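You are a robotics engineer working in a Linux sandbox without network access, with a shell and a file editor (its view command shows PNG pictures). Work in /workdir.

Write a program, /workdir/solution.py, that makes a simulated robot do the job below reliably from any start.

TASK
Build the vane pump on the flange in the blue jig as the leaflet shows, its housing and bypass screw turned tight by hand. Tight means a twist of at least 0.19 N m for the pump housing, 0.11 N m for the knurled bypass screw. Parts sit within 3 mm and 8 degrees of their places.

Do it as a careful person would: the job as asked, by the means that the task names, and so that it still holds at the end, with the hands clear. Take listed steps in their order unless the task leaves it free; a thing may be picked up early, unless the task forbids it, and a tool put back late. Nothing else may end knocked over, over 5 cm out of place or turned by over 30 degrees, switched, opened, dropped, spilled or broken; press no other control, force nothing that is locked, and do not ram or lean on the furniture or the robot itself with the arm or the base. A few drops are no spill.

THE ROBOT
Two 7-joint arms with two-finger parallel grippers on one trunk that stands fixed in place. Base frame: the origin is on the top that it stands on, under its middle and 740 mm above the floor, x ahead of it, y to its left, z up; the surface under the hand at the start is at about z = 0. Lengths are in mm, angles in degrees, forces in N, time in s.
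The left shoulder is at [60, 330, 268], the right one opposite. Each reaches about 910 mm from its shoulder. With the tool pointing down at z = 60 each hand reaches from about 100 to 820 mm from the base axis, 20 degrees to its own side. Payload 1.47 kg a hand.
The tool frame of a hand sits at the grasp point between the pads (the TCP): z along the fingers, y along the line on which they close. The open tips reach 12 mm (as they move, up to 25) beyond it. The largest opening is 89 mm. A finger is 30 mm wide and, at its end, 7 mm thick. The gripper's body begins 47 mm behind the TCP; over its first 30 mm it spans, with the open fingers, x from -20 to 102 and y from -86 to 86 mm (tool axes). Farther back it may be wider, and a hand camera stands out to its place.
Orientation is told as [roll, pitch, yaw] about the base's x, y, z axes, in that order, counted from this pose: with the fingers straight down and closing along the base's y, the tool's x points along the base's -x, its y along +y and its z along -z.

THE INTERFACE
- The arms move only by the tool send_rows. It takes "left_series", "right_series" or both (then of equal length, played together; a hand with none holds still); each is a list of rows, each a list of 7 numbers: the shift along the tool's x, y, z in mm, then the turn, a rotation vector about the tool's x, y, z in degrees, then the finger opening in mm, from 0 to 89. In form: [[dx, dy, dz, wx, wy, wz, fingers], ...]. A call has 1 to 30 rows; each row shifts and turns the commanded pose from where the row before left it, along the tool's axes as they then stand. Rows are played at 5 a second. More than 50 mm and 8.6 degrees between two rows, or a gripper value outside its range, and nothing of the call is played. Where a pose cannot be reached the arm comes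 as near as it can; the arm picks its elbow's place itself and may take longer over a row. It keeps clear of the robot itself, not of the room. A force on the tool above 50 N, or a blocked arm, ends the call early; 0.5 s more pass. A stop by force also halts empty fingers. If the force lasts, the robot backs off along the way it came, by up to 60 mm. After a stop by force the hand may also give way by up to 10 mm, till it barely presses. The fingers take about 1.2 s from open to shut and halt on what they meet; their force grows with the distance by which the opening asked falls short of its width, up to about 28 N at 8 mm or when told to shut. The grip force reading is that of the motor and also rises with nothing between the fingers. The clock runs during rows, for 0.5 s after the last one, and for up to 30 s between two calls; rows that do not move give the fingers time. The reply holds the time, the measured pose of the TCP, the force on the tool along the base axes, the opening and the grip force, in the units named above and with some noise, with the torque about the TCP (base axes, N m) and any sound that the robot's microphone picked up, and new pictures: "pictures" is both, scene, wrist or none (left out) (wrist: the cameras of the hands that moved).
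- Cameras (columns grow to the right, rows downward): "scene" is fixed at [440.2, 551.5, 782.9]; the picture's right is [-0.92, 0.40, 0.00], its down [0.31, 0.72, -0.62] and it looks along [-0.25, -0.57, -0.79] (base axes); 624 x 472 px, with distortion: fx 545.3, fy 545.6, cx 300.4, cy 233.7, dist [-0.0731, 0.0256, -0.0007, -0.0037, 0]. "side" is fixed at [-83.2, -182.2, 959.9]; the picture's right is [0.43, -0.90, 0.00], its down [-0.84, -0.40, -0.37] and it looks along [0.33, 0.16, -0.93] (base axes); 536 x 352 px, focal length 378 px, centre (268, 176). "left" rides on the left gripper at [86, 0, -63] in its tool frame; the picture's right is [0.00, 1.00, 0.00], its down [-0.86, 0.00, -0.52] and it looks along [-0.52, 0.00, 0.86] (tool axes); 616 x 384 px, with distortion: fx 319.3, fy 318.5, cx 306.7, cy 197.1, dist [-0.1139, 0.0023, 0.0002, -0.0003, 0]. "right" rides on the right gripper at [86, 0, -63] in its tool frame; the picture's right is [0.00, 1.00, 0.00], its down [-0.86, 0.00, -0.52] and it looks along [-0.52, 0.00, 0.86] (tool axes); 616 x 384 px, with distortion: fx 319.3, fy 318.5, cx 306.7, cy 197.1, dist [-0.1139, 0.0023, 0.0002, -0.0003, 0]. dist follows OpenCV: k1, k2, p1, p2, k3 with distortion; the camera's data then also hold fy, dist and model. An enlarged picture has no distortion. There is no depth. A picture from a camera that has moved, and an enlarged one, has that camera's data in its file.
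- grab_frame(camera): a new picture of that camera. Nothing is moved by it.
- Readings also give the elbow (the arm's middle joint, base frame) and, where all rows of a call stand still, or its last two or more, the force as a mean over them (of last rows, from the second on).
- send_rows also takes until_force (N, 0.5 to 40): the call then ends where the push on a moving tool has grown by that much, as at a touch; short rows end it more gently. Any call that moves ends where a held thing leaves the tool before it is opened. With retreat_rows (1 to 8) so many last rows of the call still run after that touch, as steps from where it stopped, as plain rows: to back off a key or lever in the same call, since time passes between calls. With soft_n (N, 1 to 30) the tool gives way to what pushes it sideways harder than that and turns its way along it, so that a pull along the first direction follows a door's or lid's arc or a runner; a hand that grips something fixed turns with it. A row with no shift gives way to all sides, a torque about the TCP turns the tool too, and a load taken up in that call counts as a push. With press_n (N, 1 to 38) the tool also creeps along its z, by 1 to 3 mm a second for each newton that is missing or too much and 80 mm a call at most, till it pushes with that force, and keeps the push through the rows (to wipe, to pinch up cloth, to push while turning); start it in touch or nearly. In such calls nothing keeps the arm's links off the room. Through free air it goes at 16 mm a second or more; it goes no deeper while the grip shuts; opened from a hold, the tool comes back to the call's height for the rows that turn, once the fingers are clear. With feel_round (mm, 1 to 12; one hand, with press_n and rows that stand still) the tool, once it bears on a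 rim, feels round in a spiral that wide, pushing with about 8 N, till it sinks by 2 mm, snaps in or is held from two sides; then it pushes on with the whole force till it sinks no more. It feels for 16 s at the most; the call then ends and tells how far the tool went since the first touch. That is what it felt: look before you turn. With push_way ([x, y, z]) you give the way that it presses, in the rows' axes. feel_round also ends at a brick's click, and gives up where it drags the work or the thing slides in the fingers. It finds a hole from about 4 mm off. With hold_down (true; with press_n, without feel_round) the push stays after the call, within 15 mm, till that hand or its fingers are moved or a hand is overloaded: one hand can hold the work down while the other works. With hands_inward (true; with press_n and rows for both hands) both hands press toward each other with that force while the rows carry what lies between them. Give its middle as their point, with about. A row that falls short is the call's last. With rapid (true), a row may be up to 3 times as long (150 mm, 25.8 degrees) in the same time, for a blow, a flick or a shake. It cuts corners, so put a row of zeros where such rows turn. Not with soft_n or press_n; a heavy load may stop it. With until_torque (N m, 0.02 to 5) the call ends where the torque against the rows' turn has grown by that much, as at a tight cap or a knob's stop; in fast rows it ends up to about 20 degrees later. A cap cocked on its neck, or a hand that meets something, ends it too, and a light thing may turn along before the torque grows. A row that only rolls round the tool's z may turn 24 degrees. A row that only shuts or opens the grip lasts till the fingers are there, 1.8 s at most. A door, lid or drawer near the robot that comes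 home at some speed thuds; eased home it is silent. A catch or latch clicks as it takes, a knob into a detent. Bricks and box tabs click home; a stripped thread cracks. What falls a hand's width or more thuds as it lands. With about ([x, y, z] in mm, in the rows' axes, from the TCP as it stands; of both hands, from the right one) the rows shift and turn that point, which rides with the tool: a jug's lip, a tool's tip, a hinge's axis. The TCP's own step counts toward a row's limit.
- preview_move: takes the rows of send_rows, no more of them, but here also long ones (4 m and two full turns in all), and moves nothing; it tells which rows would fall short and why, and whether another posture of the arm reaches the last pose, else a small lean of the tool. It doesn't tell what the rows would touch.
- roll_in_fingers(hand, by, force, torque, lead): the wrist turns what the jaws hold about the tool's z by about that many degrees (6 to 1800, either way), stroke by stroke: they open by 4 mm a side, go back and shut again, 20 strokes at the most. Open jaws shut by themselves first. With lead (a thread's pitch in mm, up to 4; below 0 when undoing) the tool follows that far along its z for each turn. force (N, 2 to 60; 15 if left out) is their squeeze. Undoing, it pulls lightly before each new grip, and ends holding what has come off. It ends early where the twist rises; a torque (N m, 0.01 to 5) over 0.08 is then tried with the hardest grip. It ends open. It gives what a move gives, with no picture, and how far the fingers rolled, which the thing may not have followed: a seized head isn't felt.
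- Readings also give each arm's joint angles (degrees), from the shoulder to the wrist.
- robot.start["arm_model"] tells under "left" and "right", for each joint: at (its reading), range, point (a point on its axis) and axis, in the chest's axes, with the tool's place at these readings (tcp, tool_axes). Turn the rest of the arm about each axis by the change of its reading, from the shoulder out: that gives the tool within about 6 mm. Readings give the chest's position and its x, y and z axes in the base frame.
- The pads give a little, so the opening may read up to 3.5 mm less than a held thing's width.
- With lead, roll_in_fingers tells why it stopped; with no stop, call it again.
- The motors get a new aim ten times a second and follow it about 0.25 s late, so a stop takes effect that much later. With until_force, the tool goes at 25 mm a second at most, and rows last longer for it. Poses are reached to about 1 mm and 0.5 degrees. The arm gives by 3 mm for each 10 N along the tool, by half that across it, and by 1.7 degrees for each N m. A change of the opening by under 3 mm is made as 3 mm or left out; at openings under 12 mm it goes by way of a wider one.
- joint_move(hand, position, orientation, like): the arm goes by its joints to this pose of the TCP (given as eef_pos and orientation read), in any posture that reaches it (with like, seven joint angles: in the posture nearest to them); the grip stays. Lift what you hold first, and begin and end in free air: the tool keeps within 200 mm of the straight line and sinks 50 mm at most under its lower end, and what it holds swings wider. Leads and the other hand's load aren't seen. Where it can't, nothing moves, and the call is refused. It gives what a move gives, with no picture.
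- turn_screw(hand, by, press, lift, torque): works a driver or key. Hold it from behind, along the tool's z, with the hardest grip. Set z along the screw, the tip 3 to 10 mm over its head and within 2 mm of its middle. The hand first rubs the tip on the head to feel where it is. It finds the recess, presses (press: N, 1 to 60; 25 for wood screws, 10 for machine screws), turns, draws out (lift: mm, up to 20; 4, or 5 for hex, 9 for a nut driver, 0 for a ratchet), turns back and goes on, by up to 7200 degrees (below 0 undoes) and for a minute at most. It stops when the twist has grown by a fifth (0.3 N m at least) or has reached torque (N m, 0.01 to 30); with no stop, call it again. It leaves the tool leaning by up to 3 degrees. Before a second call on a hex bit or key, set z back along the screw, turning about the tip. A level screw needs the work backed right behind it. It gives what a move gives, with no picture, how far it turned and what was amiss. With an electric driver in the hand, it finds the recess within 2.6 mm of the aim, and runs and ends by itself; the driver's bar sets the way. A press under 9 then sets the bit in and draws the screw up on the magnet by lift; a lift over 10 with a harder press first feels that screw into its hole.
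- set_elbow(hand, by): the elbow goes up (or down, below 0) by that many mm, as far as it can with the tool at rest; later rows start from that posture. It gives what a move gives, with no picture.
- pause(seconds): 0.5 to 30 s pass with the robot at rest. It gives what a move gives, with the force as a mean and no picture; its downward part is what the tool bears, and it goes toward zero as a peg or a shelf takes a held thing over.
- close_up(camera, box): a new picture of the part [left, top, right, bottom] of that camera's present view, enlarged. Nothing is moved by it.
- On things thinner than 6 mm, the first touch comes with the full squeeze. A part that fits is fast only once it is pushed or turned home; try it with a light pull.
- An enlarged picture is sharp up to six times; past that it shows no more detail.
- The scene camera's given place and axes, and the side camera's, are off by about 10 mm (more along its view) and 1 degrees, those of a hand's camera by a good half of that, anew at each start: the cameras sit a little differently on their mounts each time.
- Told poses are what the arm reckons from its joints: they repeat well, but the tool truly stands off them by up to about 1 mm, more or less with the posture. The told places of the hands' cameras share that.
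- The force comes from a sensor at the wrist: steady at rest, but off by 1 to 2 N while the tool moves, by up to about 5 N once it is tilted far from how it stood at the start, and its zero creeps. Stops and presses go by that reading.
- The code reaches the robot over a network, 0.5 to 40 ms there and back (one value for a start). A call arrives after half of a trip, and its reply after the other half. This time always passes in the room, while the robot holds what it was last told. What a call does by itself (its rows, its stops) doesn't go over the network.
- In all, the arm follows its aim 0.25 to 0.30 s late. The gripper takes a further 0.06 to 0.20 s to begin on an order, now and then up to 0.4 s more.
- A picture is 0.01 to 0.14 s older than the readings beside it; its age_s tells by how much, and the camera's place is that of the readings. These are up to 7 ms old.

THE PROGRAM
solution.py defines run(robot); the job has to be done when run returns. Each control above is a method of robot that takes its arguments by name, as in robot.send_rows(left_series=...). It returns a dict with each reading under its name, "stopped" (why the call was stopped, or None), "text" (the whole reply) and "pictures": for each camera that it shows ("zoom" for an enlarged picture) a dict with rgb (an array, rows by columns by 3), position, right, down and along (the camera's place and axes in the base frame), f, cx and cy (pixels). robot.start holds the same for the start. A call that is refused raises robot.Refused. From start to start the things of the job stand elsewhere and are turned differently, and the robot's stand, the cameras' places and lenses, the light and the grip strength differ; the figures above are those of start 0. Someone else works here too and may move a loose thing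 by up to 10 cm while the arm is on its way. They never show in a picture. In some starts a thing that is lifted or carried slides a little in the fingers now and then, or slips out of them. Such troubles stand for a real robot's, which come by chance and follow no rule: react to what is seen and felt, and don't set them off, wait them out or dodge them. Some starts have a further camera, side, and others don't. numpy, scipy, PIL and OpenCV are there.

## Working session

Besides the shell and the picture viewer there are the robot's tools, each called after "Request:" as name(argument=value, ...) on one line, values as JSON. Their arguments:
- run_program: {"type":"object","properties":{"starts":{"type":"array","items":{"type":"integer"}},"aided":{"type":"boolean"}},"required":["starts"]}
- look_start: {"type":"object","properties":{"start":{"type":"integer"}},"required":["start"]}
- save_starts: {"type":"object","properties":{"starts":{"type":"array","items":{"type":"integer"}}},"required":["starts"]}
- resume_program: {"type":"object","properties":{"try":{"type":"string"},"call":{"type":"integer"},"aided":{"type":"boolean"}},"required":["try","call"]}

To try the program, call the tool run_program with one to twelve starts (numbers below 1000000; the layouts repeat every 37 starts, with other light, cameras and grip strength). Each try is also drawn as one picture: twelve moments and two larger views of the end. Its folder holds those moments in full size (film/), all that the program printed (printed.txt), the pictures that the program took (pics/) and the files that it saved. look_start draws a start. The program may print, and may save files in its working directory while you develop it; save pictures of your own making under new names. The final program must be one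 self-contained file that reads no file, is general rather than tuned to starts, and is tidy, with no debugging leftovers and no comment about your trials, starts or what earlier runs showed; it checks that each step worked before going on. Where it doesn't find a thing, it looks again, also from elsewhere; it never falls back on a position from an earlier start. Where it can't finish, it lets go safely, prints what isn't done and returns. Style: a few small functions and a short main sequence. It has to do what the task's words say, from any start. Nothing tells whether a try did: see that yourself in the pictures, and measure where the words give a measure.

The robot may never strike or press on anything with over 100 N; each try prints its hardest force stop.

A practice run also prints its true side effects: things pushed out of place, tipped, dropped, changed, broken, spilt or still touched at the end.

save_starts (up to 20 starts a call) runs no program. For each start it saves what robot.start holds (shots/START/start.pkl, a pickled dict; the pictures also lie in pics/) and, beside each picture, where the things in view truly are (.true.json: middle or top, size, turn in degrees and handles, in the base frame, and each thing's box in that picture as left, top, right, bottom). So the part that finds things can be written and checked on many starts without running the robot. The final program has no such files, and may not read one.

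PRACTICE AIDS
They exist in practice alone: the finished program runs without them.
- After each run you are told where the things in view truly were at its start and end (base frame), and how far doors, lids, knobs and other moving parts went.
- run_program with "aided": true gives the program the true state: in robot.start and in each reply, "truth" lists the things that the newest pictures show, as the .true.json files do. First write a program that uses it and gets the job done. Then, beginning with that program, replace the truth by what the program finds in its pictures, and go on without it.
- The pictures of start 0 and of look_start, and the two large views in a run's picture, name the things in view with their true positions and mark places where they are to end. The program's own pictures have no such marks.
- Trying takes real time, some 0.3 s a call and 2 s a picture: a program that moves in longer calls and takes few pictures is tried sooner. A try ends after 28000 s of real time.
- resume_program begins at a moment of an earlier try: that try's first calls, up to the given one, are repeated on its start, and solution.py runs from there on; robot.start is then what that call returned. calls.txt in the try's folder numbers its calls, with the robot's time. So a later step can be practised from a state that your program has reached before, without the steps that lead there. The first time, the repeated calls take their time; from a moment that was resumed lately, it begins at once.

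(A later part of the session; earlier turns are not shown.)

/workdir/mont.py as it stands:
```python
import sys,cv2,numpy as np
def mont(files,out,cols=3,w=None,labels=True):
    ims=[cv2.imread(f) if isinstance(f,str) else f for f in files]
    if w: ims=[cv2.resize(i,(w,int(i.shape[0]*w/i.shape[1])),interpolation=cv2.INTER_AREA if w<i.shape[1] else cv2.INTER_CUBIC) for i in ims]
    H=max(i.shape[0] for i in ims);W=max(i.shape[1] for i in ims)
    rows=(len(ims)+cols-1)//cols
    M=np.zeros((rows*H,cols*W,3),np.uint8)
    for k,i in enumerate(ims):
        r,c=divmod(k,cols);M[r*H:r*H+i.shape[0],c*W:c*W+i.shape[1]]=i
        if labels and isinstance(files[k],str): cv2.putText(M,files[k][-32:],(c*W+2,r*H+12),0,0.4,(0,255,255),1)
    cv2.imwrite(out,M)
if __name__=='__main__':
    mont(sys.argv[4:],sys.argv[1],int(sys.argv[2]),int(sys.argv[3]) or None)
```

```bash
cd /workdir; cat src/e_parts.py src/f_arm.py
```

```text
# ---------------------------------------------------------------- the things of the job

class Kind(namedtuple('Kind', 'name shape outline tint height width turns span tips rests', defaults=[0, 0, [HERE]])):
    """A sort of thing. It looks the same at so many turns about its z, and can lie as the rests tell.

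    The jaws close on it at the span, with their tips so far above its foot.
    """

    @property
    def radius(self):
        return np.hypot(self.width, self.height) / 2

    @property
    def opening(self):
        return self.span + 9


JIG_MIDDLE, PIN_X, PORT_X, BOARD_TOP = 17.4, 24.4, 72, 8
BLUE, WHITE, CARBON, STEEL = (0.05, -0.55, 0.33), (0.32, 0.24, 0.06), (0.3, -0.65, 0.12), (0.27, -0.1, 0.06)
BRONZE, BRASS = (0.56, -0.37, -0.23), (0.46, -0.05, -0.34)


def mirrored(*edges):
    return np.vstack([np.vstack(edges), np.vstack(edges) * [1, -1, 1, 1, -1, 1]])


def on_its_side(height, width):
    return shift(z=width / 2) @ spin('x', 90) @ shift(z=-height / 2)


JIG_PLATE = rectangle(185.2, 124, 10.5, JIG_MIDDLE, pitch=5)
JIG = Kind('jig', Shape(
    np.vstack([JIG_PLATE, arc(28.4, 44.5), arc(40, 25.3), arc(39, 26.9), arc(2.55, 83.6),
               arc(15.9, 32, PORT_X, pitch=2), arc(6.5, 32, PORT_X), arc(5.4, 30.9, PORT_X),
               all_round(2, arc(1.2, 80.7, PIN_X), rectangle(19.6, 20.5, 31, 0, 47.5, pitch=4)),
               mirrored(lines((38, 12.1, 28.6), (58, 12.1, 28.6)))]),
    [block(shift(JIG_MIDDLE), 186, 124, 0, 10.5), drum(HERE, 39.5, 0, 25), drum(HERE, 34, 0, 32), drum(HERE, 28.5, 0, 43.5),
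     drum(shift(PORT_X), 15.7, 0, 30.5), block(shift(3), 130, 24, 0, 27.5), block(HERE, 21, 116, 0, 30),
     drum(shift(0, 49), 6, 0, 35), drum(shift(0, -49), 6, 0, 35), block(spin('z', 45), 8, 8, 0, 74),
     drum(HERE, 3.5, 0, 83), drum(shift(PIN_X), 2, 0, 80.5), drum(shift(-PIN_X), 2, 0, 80.5)],
    [(PIN_X, 2, 44, 80), (-PIN_X, 2, 44, 80), (0, 3.5, 75, 82)]),
    outline=JIG_PLATE, tint=BLUE, height=84, width=170, turns=1)

BOARD_EDGE = rectangle(189, 189, BOARD_TOP, pitch=4)
BOARD = Kind('kitting board', Shape(BOARD_EDGE, [block(HERE, 190, 190, 0, BOARD_TOP)], []),
             outline=BOARD_EDGE, tint=WHITE, height=BOARD_TOP, width=210, turns=4)
RACK = BOARD._replace(name='rack', shape=Shape(
    BOARD_EDGE, [block(shift(-54), 27, 160, 0, 18), drum(shift(39, -60), 12.5, 0, 23)], []))
POCKETS = shift(-54, np.array([60, 20, -20, -60]), BOARD_TOP)

LEAFLET_FOOT = lines((60, 210, 2), (-96, 210, 2), (-96, -210, 2), (60, -210, 2), pitch=5)
LEAFLET = Kind('leaflet', Shape(
    lines((57, 210, 265), (-96, 210, 2), (-96, -210, 2), (57, -210, 265), pitch=5),
    [block(shift(-101) @ spin('y', 30) @ shift(85), 170, 440, -20, 315)], []),
    outline=LEAFLET_FOOT, tint=WHITE, height=265, width=380, turns=1)

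PLATE_FACE = np.vstack([arc(28.25, 9), arc(7, 9), all_round(
    2, arc(12.5, 9, span=(55, 125), pitch=1.2), arc(18, 9, span=(55, 125), pitch=1.2),
    mirrored(lines((7.2, 10.2, 9), (10.3, 14.7, 9), pitch=1)))])
PLATE = Kind('end plate', Shape(
    np.vstack([PLATE_FACE, arc(28.65, 0.3), all_round(2, arc(3.2, 9, PIN_X), arc(2.4, 8.2, PIN_X))]),
    [drum(HERE, 28.6, 0, 8.2)], [(0, 28.7, 1, 8)]),
    outline=PLATE_FACE, tint=CARBON, height=9, width=57.3, turns=2, span=57.3, tips=2)

RING_FACE = np.vstack([arc(28.2, 22.4), arc(20.4, 22.4)])
RING = Kind('cam ring', Shape(
    np.vstack([RING_FACE, arc(28.5, 0.3), all_round(2, arc(3.1, 22.4, PIN_X), arc(2.4, 21.6, PIN_X))]),
    [drum(HERE, 28.5, 0.3, 21.6)], [(0, 28.7, 1, 21)]),
    outline=RING_FACE, tint=BRONZE, height=22.4, width=57.3, turns=2, span=57.3, tips=6)

ROTOR_FACE = np.vstack([rectangle(8.7, 8.7, 21.4, pitch=1.5), all_round(
    4, arc(18.2, 21.8, span=(10, 80), pitch=2),
    lines((17.8, 2.45, 21.6), (7.25, 2.45, 21.6), (7.25, -2.45, 21.6), (17.8, -2.45, 21.6), pitch=1.4))])
ROTOR = Kind('rotor', Shape(
    np.vstack([ROTOR_FACE, all_round(4, arc(18.3, 0.3, span=(10, 80)))]), [drum(HERE, 18.2, 0.3, 21.4)], []),
    outline=ROTOR_FACE, tint=STEEL, height=22, width=36.6, turns=4, span=36.5, tips=9)

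VANE = Kind('vane', Shape(
    np.vstack([rectangle(10.6, 3.6, 21.7, pitch=1), rectangle(10.6, 3.6, 0.3, pitch=1),
               all_round(2, mirrored(lines((5.3, 1.8, 0), (5.3, 1.8, 22), pitch=1)))]),
    [block(HERE, 10.8, 3.8, 0.3, 21.7)], []),
    outline=rectangle(11, 22, 4), tint=CARBON, height=22, width=11, turns=2, span=4, tips=15,
    rests=[HERE, on_its_side(22, 4)])
VANE_ENDS = Shape(all_round(2, *[lines((5.2, -1.3, z), (5.2, 1.3, z), pitch=0.2) for z in (0.3, 21.7)]),
                  [block(HERE, 10.3, 6, 0.35, 21.65)], [])

HOUSING = Kind('housing', Shape(
    np.vstack([arc(31.45, 55.2), arc(33.45, 53.1), arc(33.4, 0.5),
               all_round(6, lines((17.5, 0, 69.2), (8.75, 15.15, 69.2), pitch=1.2))]),
    [drum(HERE, 33.3, 0.5, 53), drum(HERE, 31.3, 1, 55), drum(HERE, 17, 1, 69)], [(0, 33.5, 1, 52)]),
    outline=arc(32.5, 54), tint=BRASS, height=69.2, width=66.9, turns=6, span=66.9, tips=25)

SCREW = Kind('bypass screw', Shape(
    np.vstack([arc(8, 30.5, pitch=1), arc(12.2, 30.2, pitch=2), arc(12.2, 14.1, pitch=1.5), arc(4, 0.2, pitch=1)]),
    [drum(HERE, 12.2, 14.2, 30.1), drum(HERE, 4.2, 0.2, 14)], [(0, 12.3, 14, 30), (0, 4.6, 0, 14)]),
    outline=np.vstack([rectangle(24, 16, 12, 0, -7), rectangle(10, 16, 12, 0, -7), rectangle(9.2, 14, 12, 0, 8)]),
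    tint=STEEL, height=30.5, width=24.5, turns=12, span=24.5, tips=17, rests=[on_its_side(30.5, 24.4), HERE])


class Thing:
    def __init__(self, kind, pose, fitted=False):
        self.kind, self.pose, self.fitted, self.held = kind, pose, fitted, False

    def middle(self):
        return (self.pose @ shift(z=self.kind.height / 2))[:3, 3]

    def solids(self):
        return place_solids(self.pose, self.kind.shape.solids)


class Bench:
    """What is known of the things on the bench; room that has not been seen yet counts as taken."""

    def __init__(self):
        self.things, self.bins = [], []

    def loose(self, kind):
        return [thing for thing in self.things if thing.kind is kind and not thing.fitted]

    def first(self, kind):
        return next(thing for thing in self.things if thing.kind is kind)

    def part_at(self, point):
        return any(norm(thing.middle() - point) < 8 for thing in self.things if thing.kind.span)

    def forget(self, gone):
        self.things = [thing for thing in self.things if thing is not gone]

    def solids(self, without=None):
        solids = ROOM + FIXED_SOLIDS + self.bins
        if not self.loose(LEAFLET):
            solids.append(block(shift(400) @ spin('y', 30) @ shift(150), 300, 1000, -100, 310))
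        return solids + [solid for thing in self.things if thing is not without and not thing.held for solid in thing.solids()]

    def solids_near(self, point, distance, without=None):
        return [solid for solid in self.solids(without) + COLUMNS
                if gap_to_solids(np.array([[*point, distance]]), [solid]) < 0]

    def cover(self, without=None):
        """What is known to stand on the bench, but for the flat things that parts may lie on."""
        solids = [solid for thing in self.things if thing is not without for solid in thing.solids()]
        return FIXED_SOLIDS + COLUMNS + self.bins + [solid for solid in solids if solid.half[0] < 10 * solid.half[2]]

# ---------------------------------------------------------------- moving an arm

STILL, HOVER = np.zeros(6), 100
CAMERA_MOUNT = shift(86, 0, -63) @ spin('y', -31) @ spin('z', 90)
EASY_JOINTS = np.array([50, -25, -15, 125, -5, 70, 0])
PARKED = np.array([-60, -20, 0, 110, 0, 80, -90.0])
LOW_AIR = block(HERE, 4000, 4000, -100, 60)


class Arm:
    def __init__(self, robot, side, bench):
        self.robot, self.side, self.bench = robot, side, bench
        self.foot = np.array([60, 330 * SIDES[side]])
        self.other = self.held = self.grip = self.taken_from = None
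        self.opening = 89
        self.load = np.zeros((0, 4))
        self.camera_error = np.eye(4)
        self.read(robot.start)
        self.aim = self.pose
        self.lens = View(robot.start['pictures'][side])
        self.mount = inv(self.pose) @ self.lens.told

    def read(self, reply):
        turn = Rotation.from_euler('xyz', reply[f'{self.side}_orientation'], degrees=True).as_matrix()
        self.pose = make_pose(reply[f'{self.side}_eef_pos'], turn) @ FINGERS_DOWN
        self.joints = np.array(reply[f'{self.side}_joint angles'], float)
        self.force = np.array(reply[f'{self.side}_wrist_force'], float)
        self.moment = np.array(reply[f'{self.side}_moment'], float)
        self.width = reply[f'{self.side}_grip_width']
        return reply['stopped']

    def view_of(self, picture):
        fingers = [block(self.pose @ shift(y=sign * (self.width / 2 + 7)), 32, 15, -50, tip_reach(self.width) + 0.5)
                   for sign in (1, -1)]
        return View(picture, self.camera_error, fingers)

    def picture(self):
        return self.view_of(self.robot.grab_frame(camera=self.side)['pictures'][self.side])

    def close_up(self, point, radius):
        """An enlarged picture of what lies within the radius of the point."""
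        self.lens.pose = self.pose @ self.mount @ self.camera_error
        half = np.clip(radius * self.lens.pixels_per_mm(point), 20, self.lens.size[1] / 2 - 1)
        middle = np.clip(self.lens.project(point), half, self.lens.size - 1 - half)
        box = [int(value) for value in np.r_[middle - half, middle + half]]
        return self.view_of(self.robot.close_up(camera=self.side, box=box)['pictures']['zoom'])

    def send(self, steps, **options):
        rows = [[*map(float, step), float(self.opening)] for step in steps]
        for first in range(0, len(rows), 30):
            stopped = self.read(self.robot.send_rows(**{f'{self.side}_series': rows[first:first + 30]}, **options))
            if stopped:
                return stopped
        return None

    def move(self, goal, speed=100, **options):
        """Goes straight to the goal at a speed in mm a second; tells why it stopped early, if it did."""
        start, step = self.aim, step_between(self.aim, goal)
        count = int(max(norm(step[:3]) * 5 / speed, norm(step[3:]) / 8)) + 1
        way = [from_step(step * k / count) for k in range(count + 1)]
        stopped = self.send([step_between(*pair) for pair in zip(way, way[1:])] + [STILL], **options)
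        share = step_between(start, self.pose)[:3] @ step[:3] / max(step[:3] @ step[:3], 1e-6)
        self.aim = start @ from_step(step * share) if stopped else goal
        if abs(step_between(self.aim, self.pose)).max() > 4:
            self.aim = self.pose
        self.check_hold()
        return stopped

    def approach(self, goal):
        """A careful move that is to touch nothing."""
        check(not self.move(goal, speed=25, until_force=7), f'the {self.side} hand met something')
        check(abs(step_between(goal, self.pose)).max() < 3, f'the {self.side} hand fell short')

    def roll(self, angle, pace, **options):
        stopped = self.send([[0, 0, 0, 0, 0, pace]] * (angle // pace), **options)
        self.aim = self.pose if stopped else self.aim @ spin('z', angle)
        return stopped

    def feel_round(self):
        self.send([STILL] * 3, press_n=6, feel_round=3, push_way=(-self.pose[2, :3]).tolist())
        self.aim = self.pose

    def set_opening(self, opening):
        self.opening = opening
        self.send([STILL] * 3)

    def take(self, thing, grip):
        self.set_opening(max(thing.kind.span - 10, 0))
        sag = step_between(self.aim, self.pose)
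        self.held, self.grip, self.taken_from, thing.held = thing, grip @ shift(sag[0], 0, sag[2]), thing.pose, True
        self.load = place_balls(inv(grip), np.array([(0, 0, thing.kind.height / 2, thing.kind.radius)]))
        self.check_hold()

    def check_hold(self):
        if self.held and abs(self.width - self.held.kind.span) > 2.5:
            name, self.held.pose = self.held.kind.name, self.pose @ inv(self.grip)
            self.release()
            raise Trouble(f'the {name} is not between the fingers')

    def release(self):
        self.set_opening(self.held.kind.opening)
        self.held.held, self.held, self.load = False, None, np.zeros((0, 4))

    def set_down(self, pose):
        self.travel(above(pose @ self.grip, HOVER), pose @ self.grip)
        self.move(pose @ self.grip, speed=25, until_force=5)
        self.held.pose = pose
        self.release()
        self.move(above(self.aim, HOVER))

    def rise(self):
        if self.aim[2, 3] < 150:
            self.move(above(self.aim, 170 - self.aim[2, 3]))

    def withdraw(self):
        """Sets what the hand holds back where it came from, and takes the hand up into free air."""
        with suppress(Trouble):
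            self.rise()
            if self.held:
                self.set_down(self.taken_from)
        self.rise()

    def is_parked(self):
        return abs(self.joints - PARKED).max() < 10

    def effort(self, point):
        return norm(point[:2] - self.foot) / 400 + 0.4 * self.is_parked()

    def gaps(self, joints, in_transit=True):
        """For each posture, its gap to the room and the other arm, and its gap to the arm's own links."""
        frames = link_frames(self.side, joints)
        links = link_balls(self.side, frames)
        hand = place_balls(frames[6], np.vstack([hand_balls(self.width), self.load]))
        own = np.minimum(gap_between_balls(np.concatenate(links[4:] + [hand], -2), np.concatenate(links[:2], -2)),
                         gap_between_balls(hand, links[4]) + 10)
        other_frames = link_frames(self.other.side, self.other.joints if in_transit else PARKED)
        other = np.vstack(link_balls(self.other.side, other_frames) + [place_balls(other_frames[6], hand_balls(89)[6::4])])
        room = gap_to_solids(np.concatenate(links[1:] + [hand] * in_transit, -2), self.bench.solids() + [LOW_AIR])
        return np.minimum(room, gap_between_balls(np.concatenate(links[1:] + [hand], -2), other)), own

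    def ease(self, joints):
        """1 for postures with room to move in every way, 0 or less for those with none."""
        frames = link_frames(self.side, joints)
        room, own = self.gaps(joints, in_transit=False)
        margin = np.minimum(joints - JOINT_LOW, JOINT_HIGH - joints) / [15, 15, 15, 12, 15, 15, 25]
        agility = np.linalg.svd(jacobian(self.side, frames), compute_uv=False)[:, -1]
        return np.min([(room - 8) / 30, (own - 13) / 30, margin.min(-1) - 0.2, (agility - 0.08) / 0.2,
                       (frames[2][:, 2, 3] - 250) / 150], 0).clip(max=1)

    def posture_for(self, poses):
        """The best posture at the first pose from which the tool can go straight through the rest, and its ease."""
        joints = np.vstack([self.joints, SEEDS])
        ease = np.ones(len(joints))
        for pose in poses[::-1]:
            joints, solved = solve_joints(self.side, pose, joints)
            if not solved.any():
                return None, 0
            joints = joints[solved]
            ease = np.minimum(ease[solved], self.ease(joints))
        best = np.argmax(ease - norm(joints - self.joints, axis=1) / 1500 - norm((joints - EASY_JOINTS)[:, :6], axis=1) / 700)
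        return (joints[best], ease[best]) if ease[best] > 0 else (None, 0)

    def way_is_free(self, start, end):
        share = np.linspace(0, 1, int(abs(end - start).max() / 3) + 3)
        room, own = self.gaps(start + share[:, None] * (end - start))
        from_ends = np.minimum(share, 1 - share) * abs(end - start).max()
        nearer = np.where(share < 0.5, 0, -1)
        return ((room > np.minimum(room[nearer] - 3 + from_ends, 25)) & (own > np.minimum(own[nearer] - 3, 25))).all()

    def way_to(self, goal):
        """Postures that lead to the goal by free, straight joint moves."""
        if self.way_is_free(self.joints, goal):
            return [self.joints, goal]
        random = np.random.default_rng(0)
        middles = (self.joints + goal) / 2 + random.normal(size=(400, 7)) * np.linspace(8, 70, 400)[:, None]
        middles = np.clip(middles, JOINT_LOW + 10, JOINT_HIGH - 10)
        room, own = self.gaps(middles)
        for middle in middles[(room > 40) & (own > 20)]:
            if self.way_is_free(self.joints, middle) and self.way_is_free(middle, goal):
                return [self.joints, middle, goal]
        raise Trouble(f'the {self.side} arm has no free way')

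    def jump(self, goal):
        """A straight joint move, halved until the tool keeps near the straight line and the robot takes it."""
        tools = link_frames(self.side, np.linspace(self.joints, goal, 9))[6]
        path = tools[:, :3, 3]
        swing = norm(path - np.linspace(path[0], path[-1], 9), axis=1).max()
        if swing < 120 and path[:, 2].min() > path[::8, 2].min() - 30:
            angles = Rotation.from_matrix((tools[-1] @ FINGERS_DOWN)[:3, :3]).as_euler('xyz', degrees=True)
            try:
                stopped = self.read(self.robot.joint_move(hand=self.side, position=path[-1].tolist(),
                                                          orientation=angles.tolist(), like=goal.tolist()))
                self.aim = self.pose if stopped else tools[-1]
                self.check_hold()
                return check(not stopped, f'the {self.side} arm was stopped: {stopped}')
            except self.robot.Refused as refusal:
                check(abs(goal - self.joints).max() > 15, f'the {self.side} arm cannot go on: {refusal}')
        self.jump((self.joints + goal) / 2)
        return self.jump(goal)

    def go(self, goal):
        for joints in self.way_to(goal)[1:]:
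            self.jump(joints)

    def park(self):
        if not self.is_parked():
            self.go(PARKED)

    def travel(self, *poses):
        """Goes to the first pose, in a posture that suits the rest as well."""
        goal, _ = self.posture_for(poses)
        check(goal is not None, f'the {self.side} arm cannot reach {poses[-1][:3, 3].round()}')
        self.other.park()
        self.go(goal)

    def try_travel(self, pose):
        """Goes to the pose if that lies in free air and within reach; tells whether it did."""
        if gap_to_solids(place_balls(pose, hand_balls(self.width)), self.bench.solids() + [LOW_AIR]) < 20:
            return False
        try:
            self.travel(pose)
        except Trouble:
            return False
        return True


def viewing_pose(point, distance, yaw, slant):
    """The tool pose whose camera looks at the point, along the yaw and slanted from straight down."""
    camera = shift(*point) @ spin('z', yaw) @ spin('y', 180 - slant) @ spin('z', 90) @ shift(z=-distance)
    return camera @ inv(CAMERA_MOUNT)
```

```bash
cd /workdir; cat src/g_find.py src/h_stock.py src/i_grasp.py
```

```text
# ---------------------------------------------------------------- finding things

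SURVEY = [(370, 130, 0, 0), (90, 130, -130, 15), (200, 470, 90, 10), (390, 420, 0, 5)]
SURE, VERY_SURE = 0.33, 0.55


def survey(arm, attempt):
    """Wide pictures of the arm's half of the bench, from other places at each attempt."""
    views, sign = [], SIDES[arm.side]
    offset = np.random.default_rng(attempt).uniform(-70, 70, 3) * min(attempt, 1)
    for x, y, yaw, slant in np.add(SURVEY, [*offset, 0]):
        if any(arm.try_travel(viewing_pose((x, sign * y, 0), height, sign * yaw + turn, slant))
               for turn in (0, 90, -90) for height in (380, 440)):
            views.append(arm.picture())
    return views


def look_around(arm, point, radius, distances):
    """Close pictures of a place, one at about each distance, each from another side."""
    views, sides = [], []
    inward = heading(arm.foot - point[:2])
    target = point + arc(radius / 2, 0, pitch=radius)[:, :3]
    standpoints = [(farther, inward + turn, slant) for farther in (0, 70) for slant in (33, 12)
                   for turn in (-45, 45, 135, -135, 90, -90, 0)]
    for farther, yaw, slant in standpoints:
        if len(views) == len(distances):
            break
        pose = viewing_pose(point, distances[len(views)] + farther, yaw, slant)
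        eye = (pose @ CAMERA_MOUNT)[:3, 3]
        tall = [solid for solid in arm.bench.cover() if solid.pose[2, 3] + solid.half[2] > point[2] + 20]
        if (all(unit(eye - point) @ side < 0.9 for side in sides) and in_plain_sight(target, eye, tall).mean() > 0.7
                and arm.try_travel(pose)):
            views.append(arm.close_up(point, radius))
            sides.append(unit(eye - point))
    return views


def plan_view(views, cover, z, cell):
    """The bench from above, sharp at the height z: a grid of points with their edges and tints."""
    x, y = np.meshgrid(np.arange(-150, 760, cell), np.arange(-800, 800, cell))
    points = np.dstack([x, y, z + 0 * x])
    field, tints, weights = np.zeros(x.shape, complex), np.zeros(points.shape), np.full(x.shape, 0.01)
    for view in views:
        rows, columns = np.nonzero(view.shows(points[::8, ::8]))
        part = np.s_[8 * rows.min():8 * rows.max(), 8 * columns.min():8 * columns.max()]
        weight = view.sample(view.clear_of(cover), points[part]) * unit(view.pose[:3, 3] - points[part])[..., 2] ** 6
        field[part] += weight * edge_field(view.sample(view.tones, points[part]))
        tints[part] += weight[..., None] * view.sample(view.tints(), points[part])
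        weights[part] += weight
    return points, field / weights, tints / weights[..., None]


def outline_scores(field, outline, cell):
    """How well the outline agrees with the field's edges at each place."""
    half = int(abs(outline[:, :2]).max() / cell) + 4
    stencil = np.zeros((2 * half + 1, 2 * half + 1), np.complex64)
    np.add.at(stencil, tuple(np.rint(half - outline[:, 1::-1] / cell).astype(int).T),
              -(outline[:, 3:5] @ [1, -1j]) ** 2 / len(outline))
    return signal.fftconvolve(np.complex64(field), ndimage.gaussian_filter(stencil, 0.5), 'same').real


def scan(views, cover, kind, floors=(0, BOARD_TOP)):
    """Spots where a thing of this kind may lie, by its outline and its tint: scores and poses, the best first."""
    cell, spots = 3 if kind.width > 100 else 1.5, []
    yaws = np.arange(0, 360 / (kind.turns if len(kind.rests) == 1 else 1), max(500 / kind.width, 45 - 20 * cell))
    for floor in floors:
        points, field, tints = plan_view(views, cover, floor + kind.outline[0, 2], cell)
        scores = np.array([outline_scores(field, place_edges(spin('z', yaw), kind.outline), cell) for yaw in yaws])
        alike = np.exp(-(((tints - kind.tint) / [0.17, 0.33, 0.17]) ** 2).sum(-1))
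        within, around = [ndimage.uniform_filter(alike, int(size * kind.width / cell)) for size in (0.85, 2)]
        busy = ndimage.gaussian_filter(abs(field), 6) - abs(ndimage.gaussian_filter(field, 6))
        merit = scores.max(0) + 0.6 * (within - around) + busy * (kind.width < 100)
        for peak in zip(*np.nonzero((merit == ndimage.maximum_filter(merit, 15)) & (merit > 0.2))):
            spots.append((merit[peak], shift(*points[peak][:2], floor) @ spin('z', yaws[scores[:, *peak].argmax()])))
    distinct = []
    for merit, spot in sorted(spots, key=lambda found: -found[0])[:150]:
        if all(norm((spot - other)[:2, 3]) > max(0.7 * kind.width, 20) for _, other in distinct):
            distinct.append((merit, spot))
    return distinct


def recognise(kind, spot, views, cover):
    """Looks for a part near the spot, flat on the bench, on a board or aslant; gives its likeness and its pose."""
    fits = []
    for rest in kind.rests:
        upright = lean(rest) < 1
        frame = shift(z=(rest @ shift(z=0.8 * kind.height))[2, 3])
        for yaw in np.arange(0, 360 / kind.turns if upright else 360, 45):
            for floor, rise, slant in ((0, 2, 0), (BOARD_TOP, 2, 0), (max(spot[2, 3], 5), 8, 25)):
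                start = shift(*spot[:2, 3], floor) @ spin('z', heading(spot[:3, 0]) + yaw)
                score, pose = search(kind.shape, start @ rest, start @ frame, views,
                                     (14, 14, rise, slant, slant * upright, 30), cover)
                fits.append((score - slant / 500, pose))
            if max(score for score, _ in fits) > VERY_SURE:
                return best_fit(fits)
    return best_fit(fits)


def calibrate(arm, spot):
    """Finds the jig near the spot and, from views of it, how the arm's camera truly sits; gives the jig's pose."""
    views = look_around(arm, (spot @ shift(JIG_MIDDLE, 0, 40))[:3, 3], 95, [280, 180] * 3)
    guesses = spot @ shift(JIG_MIDDLE) @ spin('z', [0, 180]) @ shift(-JIG_MIDDLE)
    fits = [[search(JIG.shape, guess, guess, [view], (16, 16, 16, 0, 0, 4)) for view in views] for guess in guesses]
    guess, fits = max(zip(guesses, fits), key=lambda pair: sum(score for score, _ in pair[1]))
    sights = [(view, pose) for view, (score, pose) in zip(views, fits) if score > SURE]
    check(len(sights) >= 3, 'the jig is not to be seen')

    def seeming(view, values):
        return view.pose @ inv(view.told @ from_step(values[:6])) @ guess @ from_step(values[6:])

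    values = np.zeros(12)
    for reach in (40, 10, 2, 1, 0.7, 0.5):
        misses = [(view, match_edges(JIG.shape, pose if reach > 1 else seeming(view, values), view, min(reach, 1)))
                  for view, pose in sights]
        values = robust_fit(lambda trial: np.concatenate([miss(seeming(view, trial)) for view, miss in misses]),
                            values, (5, 5, 10, 0.6, 0.6, 0.6, 10, 10, 0.02, 0.02, 0.02, 3), reach)
    arm.camera_error = from_step(values[:6])
    return guess @ from_step(values[6:] * [1, 1, 0, 0, 0, 1])


def find_leaflet(views, bench):
    """It stands beyond the jig and faces the robot."""
    spots = [spot for _, spot in scan(views, bench.cover(), LEAFLET, [0])
             if abs(heading(spot[:3, 0])) < 40 and spot[0, 3] > bench.first(JIG).pose[0, 3] + 150]
    score, pose = best_fit([search(LEAFLET.shape._replace(solids=[]), spot, spot, views, (8, 8, 0, 0, 0, 2))
                            for spot in spots[:3]])
    return [Thing(LEAFLET, pose)] * int(score > SURE)


def find_boards(views, bench):
    """The two kitting boards, the rack along a side of one, and the dark vanes in its pockets."""
    boards = [refine(BOARD.shape, spot, spot, views, (3, 3, 0.01, 0.01, 0.01, 2), bench.cover(), reach=4)
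              for _, spot in scan(views, bench.cover(), BOARD, [0])[:2]]
    darkest = [cv2.erode(view.tints()[..., 1], np.ones((5, 5))) for view in views]

    def pocket_brightness(rack):
        tops = (rack @ POCKETS @ shift(z=18))[None, :, :3, 3]
        return np.sort(np.min([view.sample(image, tops)[0] * view.sample(view.clear_of(bench.cover()), tops)[0]
                               for view, image in zip(views, darkest)], 0))[-2:].sum()

    check(boards, 'the kitting boards are not to be seen')
    rack = min((board @ spin('z', turn) for board in boards for turn in range(0, 360, 90)), key=pocket_brightness)
    return [Thing(BOARD, board) for board in boards] + [Thing(RACK, rack)] + [Thing(VANE, pose) for pose in rack @ POCKETS]


def find_bins(views, bench):
    """Blue things other than the jig are bins, to be left alone with all that is in them."""
    points, _, tints = plan_view(views, bench.cover() + bench.first(JIG).solids(), 30, 3)
    labels, _ = ndimage.label(ndimage.binary_dilation(ndimage.binary_opening(tints[..., 2] > 0.25), iterations=4))
    corners = [(points[patch][0, 0, :2], points[patch][-1, -1, :2]) for patch in ndimage.find_objects(labels)]
    return [block(shift(*(low + high) / 2), *(high - low), 0, 65) for low, high in corners if min(high - low) > 60]


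def close_views(arms, point, radius, distance):
    views = []
    for arm in sorted(arms, key=lambda arm: arm.effort(point)):
        views += look_around(arm, point, radius, [distance] * (2 - len(views)))
    return views


def inspect(arms, kind, spot):
    """Looks closely at a spot, and notes the part if it is there."""
    bench = arms[0].bench
    views = close_views(arms, (spot @ shift(z=kind.height / 2))[:3, 3], kind.radius + 20, 210)
    score, pose = recognise(kind, spot, views, bench.cover())
    if score > SURE and not bench.part_at(Thing(kind, pose).middle()):
        bench.things.append(Thing(kind, pose))


def find_parts(arms, views, kind, count):
    """Inspects the likeliest spots in the views until so many loose parts of the kind are known."""
    bench = arms[0].bench
    for merit, spot in scan(views, bench.cover(), kind)[:5]:
        if len(bench.loose(kind)) < count and merit > 0.4:
            inspect(arms, kind, spot)


def find_part(arms, kind, last_seen, attempt):
    """A loose part of the kind; if none is known, it is looked for round the place where it was last, then all over."""
    bench = arms[0].bench
    if not bench.loose(kind) and last_seen is not None:
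        find_parts(arms, close_views(arms, last_seen * [1, 1, 0], 200, 320), kind, 1)
    if not bench.loose(kind):
        find_parts(arms, [view for arm in arms for view in survey(arm, attempt)], kind, 1)
    check(bench.loose(kind), f'no {kind.name} is to be seen')
    return bench.loose(kind)[0]


def get_bearings(arms):
    """Surveys the bench, calibrates the hands' cameras on the jig and finds everything else."""
    bench = arms[0].bench
    for attempt in range(4):
        try:
            bench.things = []
            pictures = [(arm, view) for arm in arms for view in survey(arm, attempt)]
            views = [view for _, view in pictures]
            _, spot = best_fit(scan(views, bench.cover(), JIG, [0]))
            check(spot is not None, 'the jig is not to be seen')
            bench.things = [Thing(JIG, spot, fitted=True)]
            for arm in arms[::-1]:
                bench.first(JIG).pose = calibrate(arm, bench.first(JIG).pose)
            for arm, view in pictures:
                view.pose = view.told @ arm.camera_error
            bench.things += find_leaflet(views, bench)
            bench.things += find_boards(views, bench)
            bench.bins = find_bins(views, bench)
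            for kind, count in ((HOUSING, 1), (PLATE, 2), (RING, 1), (ROTOR, 1), (SCREW, 1)):
                find_parts(arms, views, kind, count)
            return
        except Trouble as trouble:
            print(f'Looking again: {trouble}')
    raise Trouble('the jig and the kitting boards were not found')


# ---------------------------------------------------------------- choosing a grip

def above(pose, height):
    """The tool pose raised as straight up as it can go without a sideways move of the jaws."""
    across = pose[..., :3, 1]
    return shift(*np.moveaxis(height * unit([0, 0, 1] - across * across[..., 2:]), -1, 0)) @ pose


def hand_gap(poses, opening, solids):
    return gap_to_solids(place_balls(poses, hand_balls(opening)), solids)


def awkwardness(poses, thing, bench):
    """0 for upright tool poses with room all round, more for slanted or tight ones, infinite where there is no room."""
    kind, solids = thing.kind, bench.solids_near(poses[..., :3, 3].reshape(-1, 3).mean(0), 280, thing)
    tightest = np.min([hand_gap(poses, width, solids) for width in (kind.span, kind.opening)], 0)
    on_the_way = np.zeros(tightest.shape)
    on_the_way[tightest > 0.3] = np.min([hand_gap(above(poses[tightest > 0.3], height), kind.opening, solids)
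                                         for height in (5, 15, 35, 70)], 0)
    return np.where(on_the_way > 2.5, 4 * (1 - on_the_way.clip(0, 12) / 12) ** 2 + (180 - lean(poses)) / 30, np.inf)


def ways_to_hold(thing):
    """Tool poses in the part's frame. A lying part is taken aslant, so that the hand can stand it up."""
    kind = thing.kind
    if lean(thing.pose) < 45:
        around, slant, roll = combinations(np.arange(0, 360, 180 if kind is VANE else 15), [0, 15, 30], [0, 180])
        pivot, tips = shift(15 - slant / 3, 0, kind.tips), shift(15)
    else:
        around, slant, aside, roll = combinations(heading(thing.pose[2, :2]) + np.array([-12, 0, 12]),
                                                  [40, 55, 70, 90, 110], [-8, 0, 5, 10], [0, 180])
        pivot, tips = shift(z=kind.height - 8.5), shift(aside, 0, 4)
    return spin('z', around) @ pivot @ FINGERS_DOWN @ spin('y', slant) @ tips @ shift(z=-tip_reach(kind.span)) @ spin('z', roll)


def choose_grip(arms, thing, goals, attempt):
    """The arm, the grip and the number of the goal that suit both taking the part and setting it there, if any do.

    The later the attempt, the more the choice is left to chance.
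    """
    grips = ways_to_hold(thing)
    costs = awkwardness(thing.pose @ grips, thing, arms[0].bench)
    costs += np.random.default_rng(attempt).uniform(0, 0.4 * attempt, len(grips))
    grips, costs = grips[costs < np.inf], costs[costs < np.inf]
    if not len(grips):
        return None
    costs = (costs + awkwardness(goals[:, None] @ grips, thing, arms[0].bench)
             + np.array([arm.effort(thing.middle()) for arm in arms])[:, None, None])
    best, least, strains = None, np.inf, {}

    def strain(arm, end, pose):
        key = (arm.side, end, *pose[:3, :3].round(2).ravel())
        if key not in strains:
            ease = arm.posture_for([above(pose, HOVER), pose])[1]
            strains[key] = 4 * (1 - ease) ** 2 if ease > 0.1 else np.inf
        return strains[key]

    for a, goal, g in zip(*np.unravel_index(np.argsort(costs, axis=None), costs.shape)):
        cost = costs[a, goal, g]
        if cost >= least - 0.3:
            break
        cost += strain(arms[a], 'start', thing.pose @ grips[g])
        if cost < least - 0.1:
            cost += strain(arms[a], 'goal', goals[goal] @ grips[g])
            if cost < least:
                best, least = (arms[a], grips[g], goal), cost
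    return best
```

```bash
cd /workdir; cat src/j_job.py; cat dev.py; cat ed.py
```

```text
# ---------------------------------------------------------------- the steps of the job

# A part goes to a seat on its base. It begins to enter so many mm above the seat, and may be let go at the drop above it.
Step = namedtuple('Step', 'name kind base seat entry drop')
# A threaded part sinks by its travel until it is tight; it is turned with the torque, well above the one asked for.
Thread = namedtuple('Thread', 'travel torque')
STEPS = [Step('lower end plate', PLATE, JIG, shift(z=44), 40, 2),
         Step('rotor', ROTOR, JIG, shift(z=53) @ spin('z', 45), 31, 2),
         Step('cam ring', RING, JIG, shift(z=53), 31, 2),
         *[Step(f'vane {k + 1}', VANE, ROTOR, spin('z', 90 * k) @ shift(13.7), 24, 18.5) for k in range(4)],
         Step('upper end plate', PLATE, JIG, shift(z=75), 9, 2),
         Step('housing', HOUSING, JIG, shift(z=37.5), 47, 8),
         Step('bypass screw', SCREW, JIG, shift(PORT_X, 0, 24), 8, 4)]
THREADS = {'housing': Thread(4.2, 0.28), 'bypass screw': Thread(6, 0.17)}
STROKE = 120


def look_again(arm, thing, spread, cover=()):
    """Corrects a thing's pose by a close picture from where the hand is; tells whether the thing was seen."""
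    view = arm.close_up(thing.middle(), min(thing.kind.radius + 8, 70))
    frame = shift(*thing.middle())
    score, pose = search(thing.kind.shape, thing.pose, frame, [view], spread, [*cover, *arm.bench.cover(thing)])
    if score > SURE:
        thing.pose = pose
    return score > SURE


def look_in_hand(arm):
    """Corrects the grip: between the pads a part can slide, tip and roll."""
    kind = arm.held.kind
    arm.held.pose = arm.pose @ inv(arm.grip)
    view = arm.close_up(arm.held.middle(), kind.radius + 6)
    axis, across = arm.held.pose[:3, 2], arm.pose[:3, 1]
    frame = make_pose(arm.held.middle(), np.c_[np.cross(across, axis), across, axis])
    shape, sideways, roll = (VANE_ENDS, 0.1, 0) if kind is VANE else (kind.shape, 3, 8)
    steady = search(shape, arm.held.pose, frame, [view], (sideways, sideways / 2, 4, 0, roll / 8, roll))
    slid = search(shape, arm.held.pose, frame, [view], (3 * sideways, sideways / 2, 10, 0, 2.5 * roll, 2 * roll))
    score, pose = best_fit([steady, (slid[0] - 0.06, slid[1])])
    check(score > 0.2, f'the {kind.name} is not to be seen in the hand')
    arm.held.pose, arm.grip = pose, inv(pose) @ arm.pose


def pick(arm, thing, grip):
    kind = thing.kind
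    arm.travel(above(thing.pose @ grip, HOVER), thing.pose @ grip)
    check(look_again(arm, thing, (6, 6, 0, 0, 0, 8)), f'the {kind.name} is no longer where it was')
    arm.set_opening(kind.opening)
    arm.approach(above(thing.pose @ grip, 50))
    arm.approach(thing.pose @ grip)
    arm.take(thing, grip)
    arm.move(above(arm.aim, HOVER))


def insert(arm, base, seat, step):
    """Lowers the held part onto its seat and lets go once it is deep enough."""
    def goal(height):
        return shift(z=height) @ base.pose @ seat @ arm.grip

    def height():
        return arm.pose[2, 3] - goal(0)[2, 3]

    arm.travel(goal(step.entry + 45), goal(step.drop))
    for _ in range(3):
        look_in_hand(arm)
        look_again(arm, base, (4, 4, 0, 0, 0, 1 if base.kind is JIG else 8))
        arm.approach(goal(step.entry + 5))
        arm.move(goal(step.drop - 3), speed=12, until_force=12)
        if height() > step.drop:
            arm.feel_round()
            arm.move(shift(z=step.drop - 3 - height()) @ arm.aim, speed=12, until_force=12)
        if height() <= step.drop:
            return arm.release()
        arm.move(shift(z=step.entry + 45 - height()) @ arm.aim)
    raise Trouble(f'the {step.name} does not go in')


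def is_seated(arm, thing, seat):
    """Looks whether the part sits on its seat."""
    thing.pose = seat
    seen = look_again(arm, thing, (0.5, 0.5, 15, 0, 0, 8))
    return seen and abs(thing.pose[2, 3] - seat[2, 3]) < 2.5


def lay_ready(arms, thing, goals, attempt):
    """Lays a part that is hard to get at on a free spot of a board; gives the grip that takes it on from there."""
    bench = arms[0].bench
    rest = min(thing.kind.rests, key=lambda rest: abs(lean(rest) - lean(thing.pose)))
    rest = rest @ spin('z', heading(rest[2, :2]) - heading(thing.pose[2, :2]))
    x, y, yaw = combinations([-45, 0, 45], [-45, 0, 45], np.arange(0, 360, 90))
    spots = np.vstack([board.pose @ shift(x, y, BOARD_TOP + 1) @ spin('z', yaw) for board in bench.loose(BOARD)])
    room = gap_to_solids(place_balls(spots, np.zeros((1, 4))), bench.cover(thing))
    for spot in spots[np.argsort(-room)][:min((room > 60).sum(), 16)]:
        onward = choose_grip(arms, Thing(thing.kind, spot @ rest), goals, attempt)
        first = onward and choose_grip(arms, thing, (spot @ rest)[None], attempt)
        if first:
            pick(first[0], thing, first[1])
            first[0].set_down(spot @ rest)
            return onward
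    raise Trouble(f'no hand can get at the {thing.kind.name}')


def fit_part(arms, step):
    bench, kind = arms[0].bench, step.kind
    base = bench.first(step.base)
    seats = step.seat @ spin('z', np.arange(0, 360, 360 / kind.turns))
    thing = None
    for attempt in range(8):
        try:
            thing = find_part(arms, kind, thing and thing.middle(), attempt)
            goals = shift(z=step.drop) @ base.pose @ seats
            arm, grip, choice = choose_grip(arms, thing, goals, attempt) or lay_ready(arms, thing, goals, attempt)
            pick(arm, thing, grip)
            insert(arm, base, seats[choice], step)
            arm.move(above(arm.aim, 60))
            check(is_seated(arm, thing, base.pose @ seats[choice]), f'the {step.name} is not on its seat')
            thing.pose, thing.fitted = shift(z=(base.pose @ step.seat - thing.pose)[2, 3]) @ thing.pose, True
            return thing
        except Trouble as trouble:
            print(f'Trying again: {trouble}')
            for arm in arms:
                arm.withdraw()
            bench.forget(thing)
    raise Trouble(f'the {step.name} could not be fitted')


def choose_strokes(arms, thing):
    """The arm, and the grip at which each stroke begins, with the most room for turning the part."""
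    kind, solids = thing.kind, arms[0].bench.solids(thing) + COLUMNS
    grips = shift(z=kind.tips + tip_reach(kind.span)) @ spin('z', np.arange(0, 360, 15)) @ FINGERS_DOWN
    strokes = thing.pose @ grips[:, None] @ spin('z', np.linspace(0, STROKE, 9))
    gaps = hand_gap(strokes, kind.opening, solids).min(1).clip(max=6)
    merit, choice = best_fit([(gaps[k] * arm.posture_for([above(strokes[k, 0], 70), *strokes[k, ::4]])[1]
                               - arm.effort(thing.middle()) / 10, (arm, grips[k]))
                              for k in np.nonzero(gaps > gaps.max() - 1)[0] for arm in arms])
    check(merit > 0, f'there is no room to turn the {kind.name}')
    return choice


def screw_down(arm, thing, torque):
    """Turns the part stroke by stroke until two strokes running have met the torque."""
    start, resisted = arm.aim, 0
    for _ in range(30):
        arm.set_opening(thing.kind.span - 10)
        check(abs(arm.width - thing.kind.span) < 3, f'the {thing.kind.name} is not between the fingers')
        stopped = arm.roll(STROKE, 4 if resisted else 12, until_torque=torque)
        resisted = resisted + 1 if stopped else 0
        arm.set_opening(thing.kind.opening)
        if resisted == 2:
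            return
        arm.move(start)
    raise Trouble(f'the {thing.kind.name} does not get tight')


def tighten(arms, thing, thread):
    home = thing.pose[2, 3] - thread.travel
    for _ in range(3):
        try:
            arm, grip = choose_strokes(arms, thing)
            start = thing.pose @ grip
            arm.travel(above(start, 70), *(start @ spin('z', np.linspace(0, STROKE, 3))))
            before = thing.pose
            check(look_again(arm, thing, (4, 4, 0, 0, 0, 30)), f'the {thing.kind.name} is not on its thread')
            start = shift(*(thing.pose - before)[:3, 3]) @ start
            arm.set_opening(thing.kind.opening)
            arm.approach(above(start, 55))
            arm.approach(start)
            screw_down(arm, thing, thread.torque)
            arm.move(above(arm.aim, 70))
            check(look_again(arm, thing, (0.5, 0.5, 10, 0, 0, 45)) and abs(thing.pose[2, 3] - home) < 2,
                  f'the {thing.kind.name} is not all the way down')
            return
        except Trouble as trouble:
            print(f'Trying again: {trouble}')
            for arm in arms:
                arm.withdraw()
    raise Trouble(f'the {thing.kind.name} could not be tightened')


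def run(robot):
    bench = Bench()
    arms = [Arm(robot, side, bench) for side in SIDES]
    arms[0].other, arms[1].other = arms[::-1]
    to_do = list(STEPS)
    try:
        get_bearings(arms)
        while to_do:
            part = fit_part(arms, to_do[0])
            if to_do[0].name in THREADS:
                tighten(arms, part, THREADS[to_do[0].name])
            to_do.pop(0)
        print('The pump is built.')
    except Trouble as trouble:
        print(f'Stopped, as {trouble}. Not done: {", ".join(step.name for step in to_do)}.')
    for arm in arms:
        arm.park()
import glob,pickle,sys,time
for f in sorted(glob.glob('/workdir/src/*.py')): exec(compile(open(f).read(),f,'exec'))
from mont import mont
from scipy.optimize import least_squares
np.set_printoptions(precision=2,suppress=True,linewidth=170)
def mkview(d):
    v=View.__new__(View);v.__dict__.update(d);v.tones=np.log(v.rgb.astype(np.float32)+30);v.dist=(0,0) if v.dist is None else v.dist;v.fingers=d.get('fingers',[]);v.field=edge_field(cv2.pyrDown(v.tones));return v
def load(run):
    D=pickle.load(open(f'/workdir/runs/{run}/save.pkl','rb'));D['S']=[(t,mkview(d)) for t,d in D['S']];return D
def bgr(v): return v.rgb[...,::-1].copy()
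def ortho(v,pose,half,res,z=0):
    a=np.arange(-half,half+1e-6,res);X,Y=np.meshgrid(a,-a)
    return v.sample(v.rgb,place_points(pose,np.c_[X.ravel(),Y.ravel(),0*X.ravel()+z]).reshape(*X.shape,3))[...,::-1].copy()
def draw(v,shape,pose,im=None,cover=(),col=(0,0,255),k=1):
    if im is None: im=cv2.resize(bgr(v),None,fx=k,fy=k,interpolation=cv2.INTER_CUBIC)
    e=place_edges(pose,visible_edges(shape,pose,v,cover))
    for p in (v.project(e[:,:3])+.5)*k-.5: cv2.circle(im,tuple((p*16).round().astype(int)),10,col,-1,cv2.LINE_AA,4)
    return im
def bundle(model,par,obs,reaches,prior=(.5,.1),fix=(),sig=1.5):
    """obs: list of [view,pose]; each view gets its own small pose step."""
    names=[k for k in par if k not in fix];x0=np.array([par[k] for k in names],float);x=x0.copy();steps=np.zeros((len(obs),6))
    mk=lambda x:model(**{**par,**dict(zip(names,x))})
    w0=1/np.repeat(prior,3)
    for reach in reaches:
        sh=mk(x);dP=[(mk(x+1e-6*np.eye(len(x))[i]).edges[:,:3]-sh.edges[:,:3])/1e-6 for i in range(len(x))]
        n=len(x)+6*len(obs);H=np.zeros((n,n));g=np.zeros(n);R=[]
        for j,(v,pose) in enumerate(obs):
            T=pose@from_step(steps[j]);e=visible_edges(sh._replace(barrels=[]),T,v)
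            idx=[np.argmin(abs(sh.edges-a).sum(1)) for a in e]
            s=v.pixels_per_mm(T[:3,3]);pix,nr,f=find_edges(v,place_edges(T,e),max(reach*s,1.5))
            F=lambda T,P:(((v.project(place_points(T,P))-pix)*nr).sum(1)/s)[f]
            P=e[:,:3];r=F(T,P);J=np.zeros((len(r),n))
            for i in range(len(x)): J[:,i]=(F(T,P+1e-3*dP[i][idx])-r)/1e-3
            for i in range(6): J[:,len(x)+6*j+i]=(F(pose@from_step(steps[j]+1e-3*np.eye(6)[i]),P)-r)/1e-3
            w=1/(1+(r/(reach*.25))**2)/.3**2;H+=J.T@(J*w[:,None]);g+=J.T@(w*r);R+=list(r)
        pw=np.r_[np.ones(len(x))/sig**2,np.tile(w0**2,len(obs))];H+=np.diag(pw);g+=pw*np.r_[x-x0,steps.ravel()]
        d=-np.linalg.solve(H,g);x+=d[:len(x)];steps+=d[len(x):].reshape(-1,6)
    print('med res',np.median(np.abs(R)).round(3),{k:round(float(a),2) for k,a in zip(names,x)})
    return mk(x),[p@from_step(s) for (v,p),s in zip(obs,steps)],steps
def consensus(obs,edge_at,A,B,solids=None):
    """mean edge strength over views for edge_at(a,b), linear in a,b"""
    e0=edge_at(A.mean(),B.mean());da=(edge_at(A.mean()+1e-6,B.mean())-e0)/1e-6;db=(edge_at(A.mean(),B.mean()+1e-6)-e0)/1e-6
    E=e0+(A-A.mean())[None,:,None,None]*da+(B-B.mean())[:,None,None,None]*db;out=0
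    for v,T in obs:
        gx=ndimage.gaussian_filter(v.tones,(.7,.7,0),order=(0,1,0));gy=ndimage.gaussian_filter(v.tones,(.7,.7,0),order=(1,0,0))
        pix,nr=edge_pixels(v,place_edges(T,E.reshape(-1,6)));m=pix.reshape(len(B),-1,2).astype(np.float32);nr=nr.reshape(len(B),-1,2)
        g=norm(cv2.remap(gx,m,None,1)*nr[...,:1]+cv2.remap(gy,m,None,1)*nr[...,1:],axis=2)
        out=out+np.sqrt(g).reshape(E.shape[:3]).mean(2)
    return out/len(obs)
def cmap(M,A,B,k=3,name='',top=8):
    pk=(M==ndimage.maximum_filter(M,5));i=np.argwhere(pk);i=i[np.argsort(-M[pk])][:top]
    print(name,[(round(float(A[b]),2),round(float(B[a]),2),round(float(M[a,b]),2)) for a,b in i])
    im=cv2.applyColorMap(cv2.resize((255*(M-M.min())/np.ptp(M)).astype(np.uint8)[::-1],None,fx=k,fy=k),cv2.COLORMAP_INFERNO);return im
class FakeRobot:
    class Refused(Exception): pass
    def __init__(s,k): s.start=pickle.load(open(f'/workdir/shots/{k}/start.pkl','rb'))
KINDS={k.name:k for k in (JIG,BOARD,LEAFLET,PLATE,RING,ROTOR,VANE,HOUSING,SCREW)}
class Run:
    def __init__(s,run):
        s.name=glob.glob(f'/workdir/runs/{run}*' if '_' not in run else f'/workdir/runs/{run}')[0];D=pickle.load(open(s.name+'/save.pkl','rb'));s.log,s.raw=D['log'],D['views']
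    def view(s,i):
        d=dict(s.raw[i]);d['rgb']=cv2.imdecode(d.pop('png'),1);d['fingers']=[Solid(*f) for f in d['fingers']];return mkview(d)
    def case(s,n):
        what,name,pose,frame,ids,spread,cover,r=s.log[n];return KINDS[name],pose,frame,[s.view(i) for i in ids],spread,[Solid(*c) for c in cover],r
    def pics(s,n,plain=False,crop=115):
        K,pose,frame,V,spread,cover,r=s.case(n);out=[]
        for v in V:
            im=(bgr(v) if plain else draw(v,K.shape,r[1],cover=cover))[:,crop:616-crop].copy();cv2.putText(im,f'{s.name[-7:]} #{n} {r[0]:.2f}',(2,18),0,.6,(0,255,255),2);out.append(im)
        return out
def sub(path,*pairs):
    path='/workdir/src/'+path if '/' not in path else path
    s=open(path).read()
    for a,b in pairs:
        assert s.count(a)==1,(path,a,s.count(a))
        s=s.replace(a,b)
    open(path,'w').write(s)
def between(path,start,end,new):
    path='/workdir/src/'+path if '/' not in path else path
    s=open(path).read();assert s.count(start)==1,(start,s.count(start));a=s.index(start);b=s.index(end,a+1) if end else len(s)
    open(path,'w').write(s[:a]+new+s[b:])
```

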